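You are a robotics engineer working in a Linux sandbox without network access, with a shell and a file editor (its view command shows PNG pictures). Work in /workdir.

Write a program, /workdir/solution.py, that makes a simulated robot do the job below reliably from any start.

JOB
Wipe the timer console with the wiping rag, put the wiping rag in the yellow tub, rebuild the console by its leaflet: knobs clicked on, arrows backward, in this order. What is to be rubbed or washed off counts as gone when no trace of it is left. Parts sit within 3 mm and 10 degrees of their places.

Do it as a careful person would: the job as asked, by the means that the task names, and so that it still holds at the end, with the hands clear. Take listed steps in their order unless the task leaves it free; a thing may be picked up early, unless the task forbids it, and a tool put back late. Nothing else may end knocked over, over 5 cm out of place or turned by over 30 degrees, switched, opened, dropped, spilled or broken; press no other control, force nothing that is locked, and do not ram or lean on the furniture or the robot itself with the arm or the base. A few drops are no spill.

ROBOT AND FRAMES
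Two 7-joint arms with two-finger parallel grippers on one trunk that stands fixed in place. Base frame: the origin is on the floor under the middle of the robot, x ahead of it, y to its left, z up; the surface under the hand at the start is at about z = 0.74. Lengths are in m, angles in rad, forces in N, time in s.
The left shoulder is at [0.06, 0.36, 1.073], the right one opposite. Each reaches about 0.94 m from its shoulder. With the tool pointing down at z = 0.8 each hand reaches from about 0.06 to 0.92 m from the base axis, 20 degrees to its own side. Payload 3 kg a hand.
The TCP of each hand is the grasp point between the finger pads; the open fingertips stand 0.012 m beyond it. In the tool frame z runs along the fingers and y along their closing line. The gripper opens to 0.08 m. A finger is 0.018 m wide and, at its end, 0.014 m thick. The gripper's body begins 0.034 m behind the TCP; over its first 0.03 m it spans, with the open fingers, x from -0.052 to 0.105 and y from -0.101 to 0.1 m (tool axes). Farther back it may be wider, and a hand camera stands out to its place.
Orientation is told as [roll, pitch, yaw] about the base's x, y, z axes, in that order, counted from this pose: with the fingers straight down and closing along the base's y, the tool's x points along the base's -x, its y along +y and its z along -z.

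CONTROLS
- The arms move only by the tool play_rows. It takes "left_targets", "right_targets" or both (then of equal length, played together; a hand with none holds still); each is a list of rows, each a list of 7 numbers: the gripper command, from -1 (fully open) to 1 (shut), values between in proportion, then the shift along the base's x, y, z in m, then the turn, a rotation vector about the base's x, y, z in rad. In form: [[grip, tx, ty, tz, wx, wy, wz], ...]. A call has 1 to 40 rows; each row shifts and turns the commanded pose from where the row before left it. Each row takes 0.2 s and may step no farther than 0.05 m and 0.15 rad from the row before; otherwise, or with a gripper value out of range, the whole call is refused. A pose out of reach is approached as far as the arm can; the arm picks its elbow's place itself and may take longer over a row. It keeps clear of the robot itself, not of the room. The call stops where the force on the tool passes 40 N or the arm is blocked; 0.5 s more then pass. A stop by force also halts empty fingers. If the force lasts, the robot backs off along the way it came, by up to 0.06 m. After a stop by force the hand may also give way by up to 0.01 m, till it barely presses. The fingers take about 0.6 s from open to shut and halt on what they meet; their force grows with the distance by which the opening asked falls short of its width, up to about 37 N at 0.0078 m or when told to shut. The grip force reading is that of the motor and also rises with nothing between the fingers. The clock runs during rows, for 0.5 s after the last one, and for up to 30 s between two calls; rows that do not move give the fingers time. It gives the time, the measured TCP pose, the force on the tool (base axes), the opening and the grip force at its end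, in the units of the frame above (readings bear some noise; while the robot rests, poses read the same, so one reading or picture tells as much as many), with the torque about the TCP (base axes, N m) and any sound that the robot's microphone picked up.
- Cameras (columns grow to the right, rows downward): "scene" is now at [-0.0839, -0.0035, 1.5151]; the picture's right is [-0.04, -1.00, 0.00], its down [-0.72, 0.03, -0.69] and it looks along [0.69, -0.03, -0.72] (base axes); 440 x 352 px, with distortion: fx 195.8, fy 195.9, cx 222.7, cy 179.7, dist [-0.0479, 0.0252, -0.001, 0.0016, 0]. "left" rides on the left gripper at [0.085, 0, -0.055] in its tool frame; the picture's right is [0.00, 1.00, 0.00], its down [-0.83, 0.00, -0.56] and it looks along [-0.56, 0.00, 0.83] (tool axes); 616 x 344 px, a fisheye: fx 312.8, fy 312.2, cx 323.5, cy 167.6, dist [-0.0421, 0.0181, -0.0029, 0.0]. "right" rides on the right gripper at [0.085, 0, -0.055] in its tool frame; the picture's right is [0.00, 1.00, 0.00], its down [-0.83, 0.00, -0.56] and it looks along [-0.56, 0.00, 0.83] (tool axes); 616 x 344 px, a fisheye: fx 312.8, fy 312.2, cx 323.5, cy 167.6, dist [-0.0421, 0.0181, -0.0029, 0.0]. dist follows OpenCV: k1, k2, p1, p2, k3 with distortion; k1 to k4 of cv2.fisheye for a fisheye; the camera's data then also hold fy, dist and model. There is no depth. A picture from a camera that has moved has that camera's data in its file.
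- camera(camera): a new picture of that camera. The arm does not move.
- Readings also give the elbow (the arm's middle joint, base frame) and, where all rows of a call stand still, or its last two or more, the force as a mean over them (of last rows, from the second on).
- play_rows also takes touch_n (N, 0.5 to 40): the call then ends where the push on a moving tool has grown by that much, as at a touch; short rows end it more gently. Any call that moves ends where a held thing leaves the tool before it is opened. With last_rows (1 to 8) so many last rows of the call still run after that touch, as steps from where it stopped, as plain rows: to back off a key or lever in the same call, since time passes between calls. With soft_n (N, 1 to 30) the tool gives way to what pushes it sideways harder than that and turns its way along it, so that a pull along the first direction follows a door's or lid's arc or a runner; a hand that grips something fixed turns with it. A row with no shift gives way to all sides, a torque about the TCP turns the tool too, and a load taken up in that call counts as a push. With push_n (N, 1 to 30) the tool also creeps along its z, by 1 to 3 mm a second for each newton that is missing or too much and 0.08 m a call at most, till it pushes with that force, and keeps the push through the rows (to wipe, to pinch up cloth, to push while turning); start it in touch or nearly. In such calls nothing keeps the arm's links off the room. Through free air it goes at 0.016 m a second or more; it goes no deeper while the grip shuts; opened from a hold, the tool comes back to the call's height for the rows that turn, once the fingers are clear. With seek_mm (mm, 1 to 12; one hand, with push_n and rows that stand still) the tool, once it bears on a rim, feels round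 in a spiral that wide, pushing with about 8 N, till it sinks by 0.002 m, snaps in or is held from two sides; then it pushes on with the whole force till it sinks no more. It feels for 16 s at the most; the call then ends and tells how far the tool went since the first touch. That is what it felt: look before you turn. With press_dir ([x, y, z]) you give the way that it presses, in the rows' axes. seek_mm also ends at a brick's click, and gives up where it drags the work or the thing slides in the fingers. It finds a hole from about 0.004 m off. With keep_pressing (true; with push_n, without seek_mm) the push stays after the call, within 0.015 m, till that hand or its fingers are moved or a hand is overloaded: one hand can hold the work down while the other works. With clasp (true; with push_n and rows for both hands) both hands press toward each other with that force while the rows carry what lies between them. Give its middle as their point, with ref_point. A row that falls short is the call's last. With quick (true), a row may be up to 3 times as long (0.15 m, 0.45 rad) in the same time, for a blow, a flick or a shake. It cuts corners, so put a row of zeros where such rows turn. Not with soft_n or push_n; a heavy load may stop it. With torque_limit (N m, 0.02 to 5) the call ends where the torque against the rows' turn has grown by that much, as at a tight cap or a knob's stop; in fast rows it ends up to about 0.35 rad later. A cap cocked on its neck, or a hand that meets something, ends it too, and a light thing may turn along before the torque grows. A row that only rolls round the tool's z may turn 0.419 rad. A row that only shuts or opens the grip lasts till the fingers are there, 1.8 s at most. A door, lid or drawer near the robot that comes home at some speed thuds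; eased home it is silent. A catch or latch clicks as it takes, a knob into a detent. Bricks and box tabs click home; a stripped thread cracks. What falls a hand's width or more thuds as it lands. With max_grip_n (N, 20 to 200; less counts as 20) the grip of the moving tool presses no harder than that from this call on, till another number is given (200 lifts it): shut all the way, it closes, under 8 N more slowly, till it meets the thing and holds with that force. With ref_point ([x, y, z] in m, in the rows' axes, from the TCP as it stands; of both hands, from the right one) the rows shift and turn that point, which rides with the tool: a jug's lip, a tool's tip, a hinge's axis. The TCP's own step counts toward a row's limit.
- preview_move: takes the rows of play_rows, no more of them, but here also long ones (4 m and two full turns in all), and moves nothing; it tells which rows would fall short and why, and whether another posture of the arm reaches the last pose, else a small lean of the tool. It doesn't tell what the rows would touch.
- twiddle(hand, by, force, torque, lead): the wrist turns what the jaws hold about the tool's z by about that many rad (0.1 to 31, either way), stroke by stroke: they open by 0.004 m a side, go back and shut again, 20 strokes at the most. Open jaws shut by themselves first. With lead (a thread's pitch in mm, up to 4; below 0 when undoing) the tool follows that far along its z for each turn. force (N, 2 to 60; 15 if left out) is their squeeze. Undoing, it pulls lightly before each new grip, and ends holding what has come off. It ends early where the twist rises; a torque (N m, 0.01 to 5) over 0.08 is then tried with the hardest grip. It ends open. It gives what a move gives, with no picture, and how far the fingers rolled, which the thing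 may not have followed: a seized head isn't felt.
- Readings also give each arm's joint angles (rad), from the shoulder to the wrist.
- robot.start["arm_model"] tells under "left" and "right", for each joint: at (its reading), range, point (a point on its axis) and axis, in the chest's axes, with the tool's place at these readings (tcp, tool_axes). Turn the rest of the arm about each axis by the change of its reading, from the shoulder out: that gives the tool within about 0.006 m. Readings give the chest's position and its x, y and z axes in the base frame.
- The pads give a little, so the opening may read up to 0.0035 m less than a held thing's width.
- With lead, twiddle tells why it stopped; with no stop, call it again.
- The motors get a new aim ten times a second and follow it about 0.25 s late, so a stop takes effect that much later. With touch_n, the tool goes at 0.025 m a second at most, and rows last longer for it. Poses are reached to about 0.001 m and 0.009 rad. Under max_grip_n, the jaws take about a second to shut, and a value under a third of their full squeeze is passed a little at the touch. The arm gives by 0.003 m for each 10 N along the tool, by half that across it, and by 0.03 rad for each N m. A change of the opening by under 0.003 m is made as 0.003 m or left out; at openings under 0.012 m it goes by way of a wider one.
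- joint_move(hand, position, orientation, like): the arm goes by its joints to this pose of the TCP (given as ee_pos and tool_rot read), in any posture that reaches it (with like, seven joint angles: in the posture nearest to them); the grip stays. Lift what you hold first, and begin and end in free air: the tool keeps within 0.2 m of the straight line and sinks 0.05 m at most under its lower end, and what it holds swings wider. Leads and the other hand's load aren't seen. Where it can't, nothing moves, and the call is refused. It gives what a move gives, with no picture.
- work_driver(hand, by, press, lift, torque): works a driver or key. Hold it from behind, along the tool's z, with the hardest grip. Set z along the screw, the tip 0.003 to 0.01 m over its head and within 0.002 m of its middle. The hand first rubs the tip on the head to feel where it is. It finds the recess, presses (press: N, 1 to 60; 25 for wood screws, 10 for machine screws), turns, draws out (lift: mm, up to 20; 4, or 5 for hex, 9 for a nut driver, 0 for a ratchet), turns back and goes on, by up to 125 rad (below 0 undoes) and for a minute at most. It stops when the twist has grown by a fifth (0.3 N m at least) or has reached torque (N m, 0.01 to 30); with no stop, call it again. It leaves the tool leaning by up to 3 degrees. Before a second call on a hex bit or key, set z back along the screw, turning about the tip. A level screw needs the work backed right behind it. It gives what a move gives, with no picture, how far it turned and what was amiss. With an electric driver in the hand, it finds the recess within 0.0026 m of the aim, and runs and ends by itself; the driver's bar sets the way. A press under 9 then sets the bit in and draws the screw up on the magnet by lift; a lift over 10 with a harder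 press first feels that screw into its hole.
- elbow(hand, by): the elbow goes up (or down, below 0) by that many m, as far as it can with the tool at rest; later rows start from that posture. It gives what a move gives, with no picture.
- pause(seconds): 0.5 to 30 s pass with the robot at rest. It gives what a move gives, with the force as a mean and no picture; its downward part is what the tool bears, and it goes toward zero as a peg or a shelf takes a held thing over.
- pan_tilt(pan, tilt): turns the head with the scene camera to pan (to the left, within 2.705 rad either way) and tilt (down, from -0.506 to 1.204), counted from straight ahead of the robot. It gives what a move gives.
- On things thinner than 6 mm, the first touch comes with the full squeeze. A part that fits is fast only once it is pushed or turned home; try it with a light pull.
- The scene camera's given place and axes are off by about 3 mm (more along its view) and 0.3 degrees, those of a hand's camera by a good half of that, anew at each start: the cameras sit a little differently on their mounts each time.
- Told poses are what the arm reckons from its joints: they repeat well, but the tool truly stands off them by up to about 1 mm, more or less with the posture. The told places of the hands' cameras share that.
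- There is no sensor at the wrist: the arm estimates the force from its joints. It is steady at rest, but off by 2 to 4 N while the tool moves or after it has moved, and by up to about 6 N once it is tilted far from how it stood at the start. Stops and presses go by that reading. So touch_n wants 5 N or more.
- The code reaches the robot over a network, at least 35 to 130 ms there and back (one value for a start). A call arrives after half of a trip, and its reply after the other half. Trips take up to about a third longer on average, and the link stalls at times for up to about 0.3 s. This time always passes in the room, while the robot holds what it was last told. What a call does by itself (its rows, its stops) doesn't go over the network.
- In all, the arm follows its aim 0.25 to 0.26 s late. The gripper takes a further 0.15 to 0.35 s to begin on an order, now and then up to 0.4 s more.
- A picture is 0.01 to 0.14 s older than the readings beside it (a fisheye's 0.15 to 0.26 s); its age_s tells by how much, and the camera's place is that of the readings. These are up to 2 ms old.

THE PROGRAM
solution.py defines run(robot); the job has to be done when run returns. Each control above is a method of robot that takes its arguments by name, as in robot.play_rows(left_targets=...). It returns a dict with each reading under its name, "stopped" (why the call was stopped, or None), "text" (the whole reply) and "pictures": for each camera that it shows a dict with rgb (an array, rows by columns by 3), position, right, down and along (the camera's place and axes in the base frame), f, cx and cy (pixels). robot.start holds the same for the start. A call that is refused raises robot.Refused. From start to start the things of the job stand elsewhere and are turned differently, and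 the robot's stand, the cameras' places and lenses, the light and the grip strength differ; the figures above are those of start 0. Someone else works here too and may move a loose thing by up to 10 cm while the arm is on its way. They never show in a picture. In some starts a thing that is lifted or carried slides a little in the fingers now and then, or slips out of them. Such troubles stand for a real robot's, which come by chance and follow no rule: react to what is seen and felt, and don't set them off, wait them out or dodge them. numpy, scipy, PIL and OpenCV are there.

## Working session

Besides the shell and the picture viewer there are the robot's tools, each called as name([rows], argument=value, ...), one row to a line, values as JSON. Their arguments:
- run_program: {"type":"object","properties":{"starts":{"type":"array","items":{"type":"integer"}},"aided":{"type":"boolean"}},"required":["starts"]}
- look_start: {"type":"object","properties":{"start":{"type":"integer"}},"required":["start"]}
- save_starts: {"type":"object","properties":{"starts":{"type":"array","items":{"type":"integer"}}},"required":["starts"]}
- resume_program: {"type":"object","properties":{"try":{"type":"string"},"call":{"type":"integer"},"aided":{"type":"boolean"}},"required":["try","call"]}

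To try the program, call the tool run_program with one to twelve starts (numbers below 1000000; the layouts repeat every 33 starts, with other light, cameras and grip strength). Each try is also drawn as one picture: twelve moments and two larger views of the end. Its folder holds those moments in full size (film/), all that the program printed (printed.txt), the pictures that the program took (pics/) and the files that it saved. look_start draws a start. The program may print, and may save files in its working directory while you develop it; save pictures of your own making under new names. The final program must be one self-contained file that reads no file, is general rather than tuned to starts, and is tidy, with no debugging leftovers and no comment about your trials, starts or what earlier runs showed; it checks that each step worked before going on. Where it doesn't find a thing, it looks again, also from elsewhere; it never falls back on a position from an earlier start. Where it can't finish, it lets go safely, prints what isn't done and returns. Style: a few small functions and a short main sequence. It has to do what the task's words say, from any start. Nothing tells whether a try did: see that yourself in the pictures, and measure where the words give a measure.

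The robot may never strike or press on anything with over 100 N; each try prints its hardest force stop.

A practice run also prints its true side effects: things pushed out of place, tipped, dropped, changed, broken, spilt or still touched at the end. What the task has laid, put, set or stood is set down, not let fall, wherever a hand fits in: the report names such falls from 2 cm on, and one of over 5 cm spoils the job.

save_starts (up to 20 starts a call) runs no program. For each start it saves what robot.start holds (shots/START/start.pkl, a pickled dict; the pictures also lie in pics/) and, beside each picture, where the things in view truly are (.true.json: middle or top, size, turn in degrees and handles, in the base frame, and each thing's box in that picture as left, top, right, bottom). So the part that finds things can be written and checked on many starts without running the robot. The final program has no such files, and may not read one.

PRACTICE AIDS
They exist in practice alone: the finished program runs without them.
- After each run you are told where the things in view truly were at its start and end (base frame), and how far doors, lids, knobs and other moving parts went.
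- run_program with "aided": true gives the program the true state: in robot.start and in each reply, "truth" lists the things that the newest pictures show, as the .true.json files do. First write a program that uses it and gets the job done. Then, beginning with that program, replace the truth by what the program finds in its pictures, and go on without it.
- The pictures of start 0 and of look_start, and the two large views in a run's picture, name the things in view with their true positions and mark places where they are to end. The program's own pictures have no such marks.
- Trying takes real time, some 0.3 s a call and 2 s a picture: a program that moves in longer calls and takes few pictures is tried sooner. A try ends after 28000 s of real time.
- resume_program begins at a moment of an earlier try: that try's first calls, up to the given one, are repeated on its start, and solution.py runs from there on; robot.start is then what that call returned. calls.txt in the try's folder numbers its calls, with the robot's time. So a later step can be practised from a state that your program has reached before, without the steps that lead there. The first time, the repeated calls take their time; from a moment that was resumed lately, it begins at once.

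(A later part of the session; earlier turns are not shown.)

View /workdir/v/p.png

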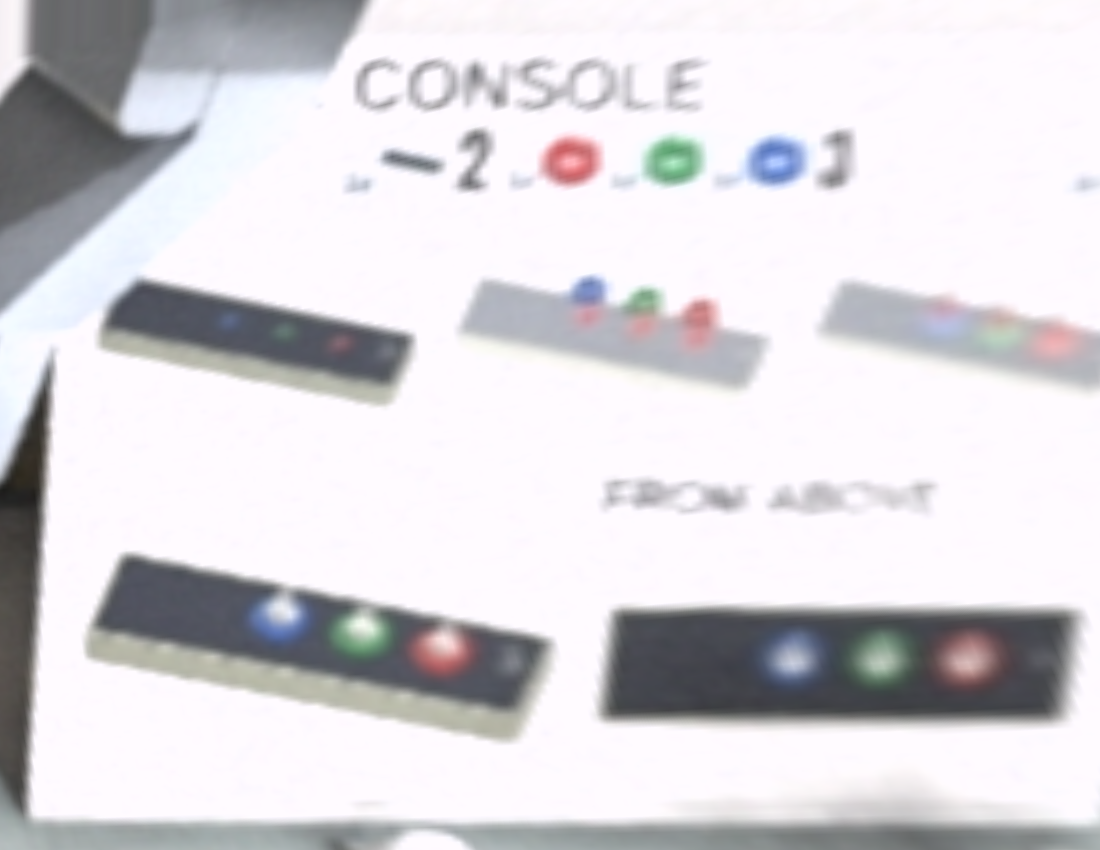

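run_program(starts=[331,332,334,335,337,338,339,341,342,344,345,346])

```text
start 331: the program ran to its end; ended at 345 s after 204 calls; force stops 0; side effects: none; picture: runs/039_start331/film.png
truly, at the start (base frame, m): wiping rag middle [0.62, 0.422, 0.756], its own corners [[0.69, 0.397, 0.742], [0.693, 0.475, 0.755], [0.551, 0.444, 0.741], [0.644, 0.432, 0.76]], 23% lying open; timer console middle [0.59, -0.2, 0.785], turned -90.0 degrees; rag tub top [0.601, 0.211, 0.744], turned -94.0 degrees; blue dial middle [0.751, -0.033, 0.756], turned -167.0 degrees; green dial middle [0.757, 0.109, 0.754], turned 71.0 degrees; red dial middle [0.707, -0.154, 0.756], turned -91.0 degrees; timer knob middle [0.765, -0.126, 0.763], turned -93.0 degrees; timer knob middle [0.774, -0.373, 0.763], turned 171.0 degrees; timer knob middle [0.773, -0.463, 0.763], turned -92.0 degrees; yellow tub middle [0.601, 0.211, 0.767], turned -94.0 degrees; console parts board middle [0.645, -0.2, 0.753], turned -90.0 degrees; yellow t-shirt middle [0.826, 0.256, 0.775], its own corners (two of the hem, then the upper outer ends) [[0.921, 0.27, 0.742], [0.835, 0.29, 0.742], [0.749, 0.323, 0.741], [0.865, 0.169, 0.741]], the middle of its top edge [0.74, 0.206, 0.749], 22% lying open; teal t-shirt middle [0.739, -0.608, 0.769], its own corners (two of the hem, then the upper outer ends) [[0.794, -0.592, 0.741], [0.781, -0.655, 0.741], [0.747, -0.708, 0.742], [0.694, -0.592, 0.741]], the middle of its top edge [0.744, -0.662, 0.767], 21% lying open
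truly, at the end (base frame, m): wiping rag middle [0.608, 0.22, 0.764], its own corners [[0.606, 0.158, 0.745], [0.677, 0.188, 0.758], [0.604, 0.246, 0.745], [0.619, 0.216, 0.788]], 18% lying open; timer console middle [0.591, -0.199, 0.785], turned -90.0 degrees; rag tub top [0.601, 0.211, 0.744], turned -94.0 degrees; blue dial middle [0.597, -0.154, 0.796], turned -90.0 degrees; green dial middle [0.597, -0.239, 0.796], turned -91.0 degrees; red dial middle [0.597, -0.324, 0.796], turned -90.0 degrees; timer knob middle [0.597, -0.154, 0.812], turned -90.0 degrees; timer knob middle [0.597, -0.239, 0.812], turned -90.0 degrees; timer knob middle [0.597, -0.324, 0.812], turned -90.0 degrees; door middle [0.15, 0.872, 0.999], turned to 0.0 degrees (shut 0.0, open 100.0)
truly, parts that move: door turns from 0 (shut) to 100 (open) degrees: 0 at the start, 0 to 0 on the way, 0 at the end
Done.

start 332: the program ran to its end; ended at 381 s after 250 calls; force stops 0; side effects: none; picture: runs/039_start332/film.png
truly, at the start (base frame, m): wiping rag middle [0.67, 0.372, 0.756], its own corners [[0.74, 0.347, 0.742], [0.743, 0.425, 0.755], [0.601, 0.394, 0.741], [0.694, 0.381, 0.76]], 23% lying open; timer console middle [0.64, -0.25, 0.785], turned -90.0 degrees; rag tub top [0.643, 0.17, 0.744], turned -94.0 degrees; blue dial middle [0.755, -0.094, 0.756], turned 28.0 degrees; green dial middle [0.795, 0.043, 0.756], turned -123.0 degrees; red dial middle [0.781, -0.376, 0.756], turned -41.0 degrees; timer knob middle [0.778, -0.204, 0.763], turned 68.0 degrees; timer knob middle [0.835, -0.473, 0.758], turned 61.0 degrees; timer knob middle [0.773, -0.49, 0.763], turned -15.0 degrees; yellow tub middle [0.643, 0.17, 0.767], turned -94.0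 degrees; console parts board middle [0.695, -0.25, 0.753], turned -90.0 degrees; yellow t-shirt middle [0.876, 0.206, 0.775], its own corners (two of the hem, then the upper outer ends) [[0.972, 0.22, 0.742], [0.885, 0.24, 0.742], [0.8, 0.273, 0.741], [0.915, 0.119, 0.741]], the middle of its top edge [0.79, 0.156, 0.749], 22% lying open; console leaflet middle [0.968, -0.242, 0.873], turned -89.0 degrees
truly, at the end (base frame, m): wiping rag middle [0.651, 0.182, 0.763], its own corners [[0.689, 0.125, 0.745], [0.726, 0.15, 0.758], [0.641, 0.228, 0.745], [0.665, 0.181, 0.788]], 18% lying open; timer console middle [0.641, -0.25, 0.785], turned -90.0 degrees; rag tub top [0.643, 0.17, 0.744], turned -94.0 degrees; blue dial middle [0.647, -0.205, 0.796], turned -90.0 degrees; green dial middle [0.647, -0.29, 0.796], turned -90.0 degrees; red dial middle [0.647, -0.375, 0.796], turned -92.0 degrees; timer knob middle [0.647, -0.29, 0.812], turned -90.0 degrees; timer knob middle [0.647, -0.205, 0.812], turned -89.0 degrees; timer knob middle [0.647, -0.375, 0.812], turned -90.0 degrees; door middle [0.201, 0.822, 0.999], turned to 0.0 degrees (shut 0.0, open 100.0)
truly, parts that move: door turns from 0 (shut) to 100 (open) degrees: 0 at the start, 0 to 0 on the way, 0 at the end
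Done.

start 334: the program ran to its end; ended at 314 s after 201 calls; force stops 0; side effects: none; picture: runs/039_start334/film.png
truly, at the start (base frame, m): wiping rag middle [0.62, 0.322, 0.756], its own corners [[0.69, 0.297, 0.742], [0.693, 0.375, 0.755], [0.551, 0.344, 0.741], [0.644, 0.331, 0.76]], 23% lying open; timer console middle [0.59, -0.3, 0.785], turned -90.0 degrees; rag tub top [0.602, 0.129, 0.744], turned -107.0 degrees; blue dial middle [0.77, -0.15, 0.756], turned 165.0 degrees; green dial middle [0.757, -0.008, 0.756], turned -1.0 degrees; red dial middle [0.761, -0.316, 0.756], turned 147.0 degrees; timer knob middle [0.698, -0.231, 0.763], turned -151.0 degrees; timer knob middle [0.715, -0.44, 0.763], turned 178.0 degrees; timer knob middle [0.636, -0.578, 0.763], turned -13.0 degrees; yellow tub middle [0.602, 0.129, 0.767], turned -107.0 degrees; yellow t-shirt middle [0.826, 0.156, 0.775], its own corners (two of the hem, then the upper outer ends) [[0.922, 0.17, 0.742], [0.835, 0.19, 0.742], [0.75, 0.223, 0.741], [0.865, 0.069, 0.741]], the middle of its top edge [0.74, 0.106, 0.749], 22% lying open; console parts board middle [0.645, -0.3, 0.753], turned -90.0 degrees
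truly, at the end (base frame, m): wiping rag middle [0.594, 0.121, 0.76], its own corners [[0.602, 0.072, 0.745], [0.672, 0.097, 0.754], [0.596, 0.163, 0.745], [0.505, 0.106, 0.762]], 26% lying open; timer console middle [0.591, -0.3, 0.785], turned -90.0 degrees; rag tub top [0.602, 0.129, 0.744], turned -107.0 degrees; blue dial middle [0.597, -0.255, 0.796], turned -91.0 degrees; green dial middle [0.597, -0.34, 0.796], turned -90.0 degrees; red dial middle [0.596, -0.425, 0.796], turned -90.0 degrees; timer knob middle [0.597, -0.425, 0.812], turned -90.0 degrees; timer knob middle [0.597, -0.34, 0.812], turned -90.0 degrees; timer knob middle [0.597, -0.255, 0.812], turned -90.0 degrees; door middle [0.151, 0.772, 0.999], turned to 0.0 degrees (shut 0.0, open 100.0)
truly, parts that move: door turns from 0 (shut) to 100 (open) degrees: 0 at the start, 0 to 0 on the way, 0 at the end
Done.

start 335: the program ran to its end; ended at 527 s after 321 calls; force stops 0; side effects: none; picture: runs/039_start335/film.png
truly, at the start (base frame, m): wiping rag middle [0.62, 0.422, 0.756], its own corners [[0.69, 0.397, 0.742], [0.693, 0.475, 0.755], [0.551, 0.444, 0.741], [0.644, 0.431, 0.76]], 23% lying open; timer console middle [0.59, -0.2, 0.785], turned -90.0 degrees; rag tub top [0.598, 0.224, 0.744], turned -92.0 degrees; blue dial middle [0.723, -0.05, 0.756], turned -55.0 degrees; green dial middle [0.673, 0.076, 0.756], turned 178.0 degrees; red dial middle [0.763, 0.056, 0.756], turned 37.0 degrees; timer knob middle [0.786, -0.173, 0.758], turned -173.0 degrees; timer knob middle [0.706, -0.367, 0.763], turned -170.0 degrees; timer knob middle [0.785, -0.491, 0.758], turned -103.0 degrees; yellow tub middle [0.598, 0.224, 0.767], turned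 -92.0 degrees; console parts board middle [0.645, -0.2, 0.753], turned -90.0 degrees; yellow t-shirt middle [0.826, 0.256, 0.775], its own corners (two of the hem, then the upper outer ends) [[0.922, 0.27, 0.742], [0.835, 0.29, 0.742], [0.75, 0.323, 0.741], [0.865, 0.169, 0.741]], the middle of its top edge [0.74, 0.206, 0.749], 22% lying open
truly, at the end (base frame, m): wiping rag middle [0.605, 0.238, 0.763], its own corners [[0.656, 0.202, 0.749], [0.685, 0.233, 0.757], [0.592, 0.27, 0.745], [0.615, 0.24, 0.793]], 18% lying open; timer console middle [0.591, -0.201, 0.785], turned -90.0 degrees; rag tub top [0.598, 0.224, 0.744], turned -92.0 degrees; blue dial middle [0.596, -0.155, 0.796], turned -90.0 degrees; green dial middle [0.596, -0.24, 0.796], turned -89.0 degrees; red dial middle [0.597, -0.326, 0.796], turned -89.0 degrees; timer knob middle [0.597, -0.326, 0.812], turned -90.0 degrees; timer knob middle [0.597, -0.241, 0.812], turned -90.0 degrees; timer knob middle [0.597, -0.156, 0.812], turned -90.0 degrees; door middle [0.151, 0.872, 0.999], turned to 0.0 degrees (shut 0.0, open 100.0)
truly, parts that move: door turns from 0 (shut) to 100 (open) degrees: 0 at the start, 0 to 0 on the way, 0 at the end
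mount: the knob slipped out of the hand
Done.

start 337: the program ran to its end; ended at 364 s after 223 calls; force stops 0; side effects: none; picture: runs/039_start337/film.png
truly, at the start (base frame, m): wiping rag middle [0.67, 0.472, 0.756], its own corners [[0.74, 0.447, 0.742], [0.743, 0.525, 0.755], [0.601, 0.494, 0.741], [0.694, 0.482, 0.76]], 23% lying open; timer console middle [0.64, -0.15, 0.785], turned -90.0 degrees; rag tub top [0.642, 0.277, 0.744], turned -91.0 degrees; blue dial middle [0.773, 0.0, 0.756], turned -55.0 degrees; green dial middle [0.852, 0.176, 0.744], turned -93.0 degrees; red dial middle [0.756, -0.299, 0.756], turned 171.0 degrees; timer knob middle [0.807, -0.081, 0.763], turned -116.0 degrees; timer knob middle [0.79, -0.385, 0.763], turned -138.0 degrees; timer knob middle [0.805, -0.447, 0.763], turned -8.0 degrees; yellow tub middle [0.642, 0.277, 0.767], turned -91.0 degrees; console parts board middle [0.695, -0.15, 0.753], turned -90.0 degrees; console leaflet middle [0.959, -0.142, 0.873], turned -89.0 degrees
truly, at the end (base frame, m): wiping rag middle [0.644, 0.293, 0.763], its own corners [[0.692, 0.257, 0.751], [0.72, 0.261, 0.758], [0.647, 0.306, 0.747], [0.667, 0.269, 0.783]], 17% lying open; timer console middle [0.64, -0.149, 0.785], turned -90.0 degrees; rag tub top [0.642, 0.277, 0.744], turned -91.0 degrees; blue dial middle [0.645, -0.103, 0.796], turned -90.0 degrees; green dial middle [0.646, -0.188, 0.796], turned -91.0 degrees; red dial middle [0.646, -0.274, 0.796], turned -90.0 degrees; timer knob middle [0.646, -0.104, 0.812], turned -89.0 degrees; timer knob middle [0.646, -0.189, 0.812], turned -90.0 degrees; timer knob middle [0.646, -0.274, 0.812], turned -90.0 degrees
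Done.

start 338: the program ran to its end; ended at 407 s after 248 calls; force stops 0; side effects: none; picture: runs/039_start338/film.png
truly, at the start (base frame, m): wiping rag middle [0.62, 0.422, 0.756], its own corners [[0.69, 0.397, 0.742], [0.693, 0.475, 0.755], [0.551, 0.444, 0.741], [0.644, 0.432, 0.76]], 23% lying open; timer console middle [0.59, -0.2, 0.785], turned -90.0 degrees; rag tub top [0.598, 0.222, 0.744], turned -95.0 degrees; blue dial middle [0.779, -0.049, 0.755], turned 98.0 degrees; green dial middle [0.774, 0.089, 0.756], turned -75.0 degrees; red dial middle [0.763, -0.293, 0.756], turned 48.0 degrees; timer knob middle [0.765, -0.121, 0.763], turned 90.0 degrees; timer knob middle [0.787, -0.406, 0.758], turned -55.0 degrees; timer knob middle [0.657, -0.491, 0.763], turned 127.0 degrees; yellow tub middle [0.598, 0.222, 0.767], turned -95.0 degrees; console parts board middle [0.645, -0.2, 0.753], turned -90.0 degrees; yellow t-shirt middle [0.826, 0.256, 0.775], its own corners (two of the hem, then the upper outer ends) [[0.921, 0.27, 0.742], [0.835, 0.29, 0.742], [0.749, 0.323, 0.741], [0.865, 0.169, 0.741]], the middle of its top edge [0.74, 0.206, 0.749], 22% lying open
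truly, at the end (base frame, m): wiping rag middle [0.604, 0.237, 0.762], its own corners [[0.655, 0.182, 0.746], [0.675, 0.233, 0.767], [0.6, 0.244, 0.747], [0.624, 0.233, 0.781]], 18% lying open; timer console middle [0.59, -0.199, 0.785], turned -90.0 degrees; rag tub top [0.598, 0.222, 0.744], turned -95.0 degrees; blue dial middle [0.596, -0.154, 0.796], turned -91.0 degrees; green dial middle [0.596, -0.239, 0.796], turned -88.0 degrees; red dial middle [0.596, -0.324, 0.796], turned -90.0 degrees; timer knob middle [0.596, -0.239, 0.812], turned -90.0 degrees; timer knob middle [0.596, -0.324, 0.812], turned -90.0 degrees; timer knob middle [0.596, -0.154, 0.812], turned -90.0 degrees; door middle [0.15, 0.872, 0.999], turned to 0.0 degrees (shut 0.0, open 100.0)
truly, parts that move: door turns from 0 (shut) to 100 (open) degrees: 0 at the start, 0 to 0 on the way, 0 at the end
Done.

start 339: the program ran to its end; ended at 382 s after 240 calls; force stops 0; side effects: none; picture: runs/039_start339/film.png
truly, at the start (base frame, m): wiping rag middle [0.67, 0.472, 0.756], its own corners [[0.74, 0.447, 0.742], [0.743, 0.525, 0.755], [0.601, 0.494, 0.741], [0.694, 0.482, 0.76]], 23% lying open; timer console middle [0.64, -0.15, 0.785], turned -90.0 degrees; rag tub top [0.652, 0.264, 0.744], turned -87.0 degrees; blue dial middle [0.806, 0.011, 0.756], turned 44.0 degrees; green dial middle [0.807, 0.117, 0.756], turned -55.0 degrees; red dial middle [0.693, -0.431, 0.756], turned 58.0 degrees; timer knob middle [0.808, -0.07, 0.763], turned -55.0 degrees; timer knob middle [0.749, -0.306, 0.763], turned 148.0 degrees; timer knob middle [0.824, -0.436, 0.763], turned -44.0 degrees; console parts board middle [0.695, -0.15, 0.753],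 turned -90.0 degrees; yellow tub middle [0.652, 0.264, 0.767], turned -87.0 degrees
truly, at the end (base frame, m): wiping rag middle [0.655, 0.277, 0.763], its own corners [[0.708, 0.243, 0.745], [0.738, 0.267, 0.758], [0.635, 0.344, 0.745], [0.667, 0.277, 0.793]], 18% lying open; timer console middle [0.641, -0.149, 0.785], turned -90.0 degrees; rag tub top [0.652, 0.264, 0.744], turned -87.0 degrees; blue dial middle [0.647, -0.104, 0.796], turned -89.0 degrees; green dial middle [0.648, -0.189, 0.796], turned -89.0 degrees; red dial middle [0.647, -0.274, 0.796], turned -90.0 degrees; timer knob middle [0.647, -0.104, 0.812], turned -90.0 degrees; timer knob middle [0.647, -0.189, 0.812], turned -90.0 degrees; timer knob middle [0.647, -0.274, 0.812], turned -90.0 degrees
mount: the green dial slipped out of the hand
Done.

start 341: the program ran to its end; ended at 454 s after 288 calls; force stops 0; side effects: none; picture: runs/039_start341/film.png
truly, at the start (base frame, m): wiping rag middle [0.62, 0.372, 0.756], its own corners [[0.69, 0.347, 0.742], [0.693, 0.425, 0.755], [0.551, 0.394, 0.741], [0.644, 0.382, 0.76]], 23% lying open; timer console middle [0.59, -0.25, 0.785], turned -90.0 degrees; rag tub top [0.592, 0.155, 0.744], turned -90.0 degrees; blue dial middle [0.761, -0.109, 0.756], turned 72.0 degrees; green dial middle [0.715, -0.017, 0.756], turned 37.0 degrees; red dial middle [0.723, -0.325, 0.756], turned -70.0 degrees; timer knob middle [0.699, -0.217, 0.763], turned -124.0 degrees; timer knob middle [0.69, -0.431, 0.763], turned 10.0 degrees; timer knob middle [0.747, -0.522, 0.763], turned -103.0 degrees; yellow tub middle [0.592, 0.155, 0.767], turned -90.0 degrees; console parts board middle [0.645, -0.25, 0.753],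 turned -90.0 degrees; yellow t-shirt middle [0.826, 0.206, 0.775], its own corners (two of the hem, then the upper outer ends) [[0.921, 0.22, 0.742], [0.835, 0.24, 0.742], [0.749, 0.273, 0.741], [0.865, 0.119, 0.741]], the middle of its top edge [0.74, 0.156, 0.749], 22% lying open
truly, at the end (base frame, m): wiping rag middle [0.598, 0.163, 0.765], its own corners [[0.64, 0.112, 0.745], [0.659, 0.182, 0.76], [0.603, 0.167, 0.745], [0.621, 0.159, 0.784]], 17% lying open; timer console middle [0.591, -0.249, 0.785], turned -90.0 degrees; rag tub top [0.592, 0.155, 0.744], turned -90.0 degrees; blue dial middle [0.597, -0.204, 0.796], turned -90.0 degrees; green dial middle [0.597, -0.289, 0.796], turned -86.0 degrees; red dial middle [0.597, -0.374, 0.796], turned -91.0 degrees; timer knob middle [0.597, -0.289, 0.812], turned -90.0 degrees; timer knob middle [0.597, -0.204, 0.812], turned -90.0 degrees; timer knob middle [0.597, -0.374, 0.812], turned -90.0 degrees; door middle [0.15, 0.822, 0.999], turned to 0.0 degrees (shut 0.0, open 100.0)
truly, parts that move: door turns from 0 (shut) to 100 (open) degrees: 0 at the start, 0 to 0 on the way, 0 at the end
mount: the knob slipped out of the hand
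Done.

start 342: the program ran to its end; ended at 394 s after 249 calls; force stops 0; side effects: none; picture: runs/039_start342/film.png
truly, at the start (base frame, m): wiping rag middle [0.62, 0.322, 0.756], its own corners [[0.69, 0.297, 0.742], [0.693, 0.375, 0.755], [0.551, 0.344, 0.741], [0.644, 0.332, 0.76]], 23% lying open; timer console middle [0.59, -0.3, 0.785], turned -90.0 degrees; rag tub top [0.601, 0.115, 0.744], turned -89.0 degrees; blue dial middle [0.697, -0.043, 0.756], turned 95.0 degrees; green dial middle [0.785, -0.031, 0.753], turned 69.0 degrees; red dial middle [0.721, -0.196, 0.756], turned -174.0 degrees; timer knob middle [0.756, -0.277, 0.763], turned 28.0 degrees; timer knob middle [0.697, -0.463, 0.763], turned 58.0 degrees; timer knob middle [0.635, -0.578, 0.763], turned 42.0 degrees; yellow tub middle [0.601, 0.115, 0.767], turned -89.0 degrees; console parts board middle [0.645, -0.3, 0.753], turned -90.0 degrees; yellow t-shirt middle [0.826, 0.156, 0.775], its own corners (two of the hem, then the upper outer ends) [[0.921, 0.17, 0.742], [0.835, 0.19, 0.742], [0.749, 0.223, 0.741], [0.865, 0.069, 0.741]], the middle of its top edge [0.74, 0.106, 0.749], 22% lying open
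truly, at the end (base frame, m): wiping rag middle [0.598, 0.128, 0.766], its own corners [[0.604, 0.068, 0.745], [0.659, 0.055, 0.758], [0.578, 0.157, 0.745], [0.616, 0.112, 0.781]], 16% lying open; timer console middle [0.591, -0.3, 0.785], turned -90.0 degrees; rag tub top [0.601, 0.115, 0.744], turned -89.0 degrees; blue dial middle [0.597, -0.255, 0.796], turned -90.0 degrees; green dial middle [0.597, -0.34, 0.796], turned -90.0 degrees; red dial middle [0.597, -0.426, 0.796], turned -90.0 degrees; timer knob middle [0.597, -0.34, 0.812], turned -90.0 degrees; timer knob middle [0.597, -0.425, 0.812], turned -90.0 degrees; timer knob middle [0.597, -0.255, 0.812], turned -90.0 degrees; door middle [0.15, 0.772, 0.999], turned to 0.0 degrees (shut 0.0, open 100.0)
truly, parts that move: door turns from 0 (shut) to 100 (open) degrees: 0 at the start, 0 to 0 on the way, 0 at the end
mount: the green dial slipped out of the hand
Done.

start 344: the program ran to its end; ended at 354 s after 219 calls; force stops 0; side effects: none; picture: runs/039_start344/film.png
truly, at the start (base frame, m): wiping rag middle [0.67, 0.372, 0.756], its own corners [[0.74, 0.347, 0.742], [0.743, 0.425, 0.755], [0.601, 0.394, 0.741], [0.694, 0.382, 0.76]], 23% lying open; timer console middle [0.64, -0.25, 0.785], turned -90.0 degrees; rag tub top [0.642, 0.156, 0.744], turned -90.0 degrees; blue dial middle [0.808, -0.127, 0.756], turned 22.0 degrees; green dial middle [0.806, -0.022, 0.756], turned -99.0 degrees; red dial middle [0.745, -0.375, 0.756], turned 89.0 degrees; timer knob middle [0.759, -0.21, 0.763], turned -20.0 degrees; timer knob middle [0.759, -0.442, 0.763], turned 53.0 degrees; timer knob middle [0.835, -0.488, 0.758], turned -105.0 degrees; yellow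 tub middle [0.642, 0.156, 0.767], turned -90.0 degrees
truly, at the end (base frame, m): wiping rag middle [0.65, 0.17, 0.763], its own corners [[0.638, 0.107, 0.754], [0.728, 0.139, 0.76], [0.645, 0.211, 0.751], [0.664, 0.173, 0.793]], 19% lying open; timer console middle [0.641, -0.249, 0.785], turned -90.0 degrees; rag tub top [0.642, 0.156, 0.744], turned -90.0 degrees; blue dial middle [0.647, -0.204, 0.796], turned -90.0 degrees; green dial middle [0.647, -0.289, 0.796], turned -90.0 degrees; red dial middle [0.647, -0.374, 0.796], turned -90.0 degrees; timer knob middle [0.647, -0.374, 0.812], turned -90.0 degrees; timer knob middle [0.647, -0.289, 0.812], turned -90.0 degrees; timer knob middle [0.647, -0.204, 0.812], turned -89.0 degrees; door middle [0.2, 0.822, 0.999], turned to 0.0 degrees (shut 0.0, open 100.0)
truly, parts that move: door turns from 0 (shut) to 100 (open) degrees: 0 at the start, 0 to 0 on the way, 0 at the end
Done.

start 345: the program ran to its end; ended at 387 s after 239 calls; force stops 0; side effects: none; picture: runs/039_start345/film.png
truly, at the start (base frame, m): wiping rag middle [0.62, 0.322, 0.756], its own corners [[0.69, 0.297, 0.742], [0.693, 0.375, 0.755], [0.551, 0.344, 0.741], [0.644, 0.331, 0.76]], 23% lying open; timer console middle [0.59, -0.3, 0.785], turned -90.0 degrees; rag tub top [0.59, 0.125, 0.744], turned -100.0 degrees; blue dial middle [0.778, -0.125, 0.756], turned 18.0 degrees; green dial middle [0.778, -0.035, 0.756], turned 123.0 degrees; red dial middle [0.747, -0.356, 0.756], turned 70.0 degrees; timer knob middle [0.764, -0.242, 0.763], turned 17.0 degrees; timer knob middle [0.748, -0.504, 0.763], turned -95.0 degrees; timer knob middle [0.743, -0.571, 0.763], turned 127.0 degrees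; console parts board middle [0.645, -0.3, 0.753], turned -90.0 degrees; yellow tub middle [0.59, 0.125, 0.767], turned -100.0 degrees
truly, at the end (base frame, m): wiping rag middle [0.592, 0.135, 0.764], its own corners [[0.592, 0.066, 0.745], [0.668, 0.119, 0.762], [0.597, 0.207, 0.745], [0.603, 0.118, 0.781]], 18% lying open; timer console middle [0.59, -0.301, 0.785], turned -90.0 degrees; rag tub top [0.59, 0.125, 0.744], turned -100.0 degrees; blue dial middle [0.596, -0.255, 0.796], turned -90.0 degrees; green dial middle [0.596, -0.341, 0.796], turned -90.0 degrees; red dial middle [0.596, -0.426, 0.796], turned -90.0 degrees; timer knob middle [0.596, -0.256, 0.812], turned -90.0 degrees; timer knob middle [0.597, -0.426, 0.812], turned -90.0 degrees; timer knob middle [0.597, -0.341, 0.812], turned -89.0 degrees; door middle [0.151, 0.772, 0.999], turned to 0.0 degrees (shut 0.0, open 100.0)
truly, parts that move: door turns from 0 (shut) to 100 (open) degrees: 0 at the start, 0 to 0 on the way, 0 at the end
Done.

start 346: the program ran to its end; ended at 353 s after 227 calls; force stops 0; side effects: none; picture: runs/039_start346/film.png
truly, at the start (base frame, m): wiping rag middle [0.67, 0.372, 0.756], its own corners [[0.74, 0.347, 0.742], [0.743, 0.425, 0.755], [0.601, 0.394, 0.741], [0.694, 0.382, 0.76]], 23% lying open; timer console middle [0.64, -0.25, 0.785], turned -90.0 degrees; rag tub top [0.624, 0.163, 0.744], turned -89.0 degrees; blue dial middle [0.78, -0.043, 0.756], turned 174.0 degrees; green dial middle [0.838, 0.053, 0.752], turned -124.0 degrees; red dial middle [0.756, -0.331, 0.756], turned 174.0 degrees; timer knob middle [0.815, -0.188, 0.763], turned -159.0 degrees; timer knob middle [0.734, -0.403, 0.763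], turned 75.0 degrees; timer knob middle [0.786, -0.472, 0.763], turned -64.0 degrees; console parts board middle [0.695, -0.25, 0.753], turned -90.0 degrees; yellow tub middle [0.624, 0.163, 0.767], turned -89.0 degrees; yellow t-shirt middle [0.876, 0.206, 0.775], its own corners (two of the hem, then the upper outer ends) [[0.971, 0.22, 0.742], [0.885, 0.24, 0.742], [0.799, 0.273, 0.741], [0.915, 0.119, 0.741]], the middle of its top edge [0.79, 0.156, 0.749], 22% lying open; console leaflet middle [0.965, -0.26, 0.873], turned -85.0 degrees
truly, at the end (base frame, m): wiping rag middle [0.632, 0.176, 0.763], its own corners [[0.673, 0.116, 0.745], [0.709, 0.147, 0.757], [0.628, 0.205, 0.747], [0.646, 0.183, 0.791]], 18% lying open; timer console middle [0.641, -0.249, 0.785], turned -90.0 degrees; rag tub top [0.624, 0.163, 0.744], turned -89.0 degrees; blue dial middle [0.647, -0.204, 0.796], turned -91.0 degrees; green dial middle [0.647, -0.289, 0.796], turned -90.0 degrees; red dial middle [0.647, -0.375, 0.796], turned -90.0 degrees; timer knob middle [0.647, -0.204, 0.812], turned -89.0 degrees; timer knob middle [0.647, -0.289, 0.812], turned -90.0 degrees; timer knob middle [0.647, -0.374, 0.812], turned -90.0 degrees; door middle [0.2, 0.822, 0.999], turned to 0.0 degrees (shut 0.0, open 100.0)
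truly, parts that move: door turns from 0 (shut) to 100 (open) degrees: 0 at the start, 0 to 0 on the way, 0 at the end
Done.
```

```bash
cd /workdir; cmp solution.py dev/solution_038.py && echo same; cd dev; python3 face.py 039 331:.591,-.199,-90 332:.641,-.25,-90 334:.591,-.3,-90 335:.591,-.201,-90 337:.64,-.149,-90 338:.59,-.199,-90 339:.641,-.149,-90 341:.591,-.249,-90 342:.591,-.3,-90 344:.641,-.249,-90 345:.59,-.301,-90 346:.641,-.249,-90
```

```text
same
```

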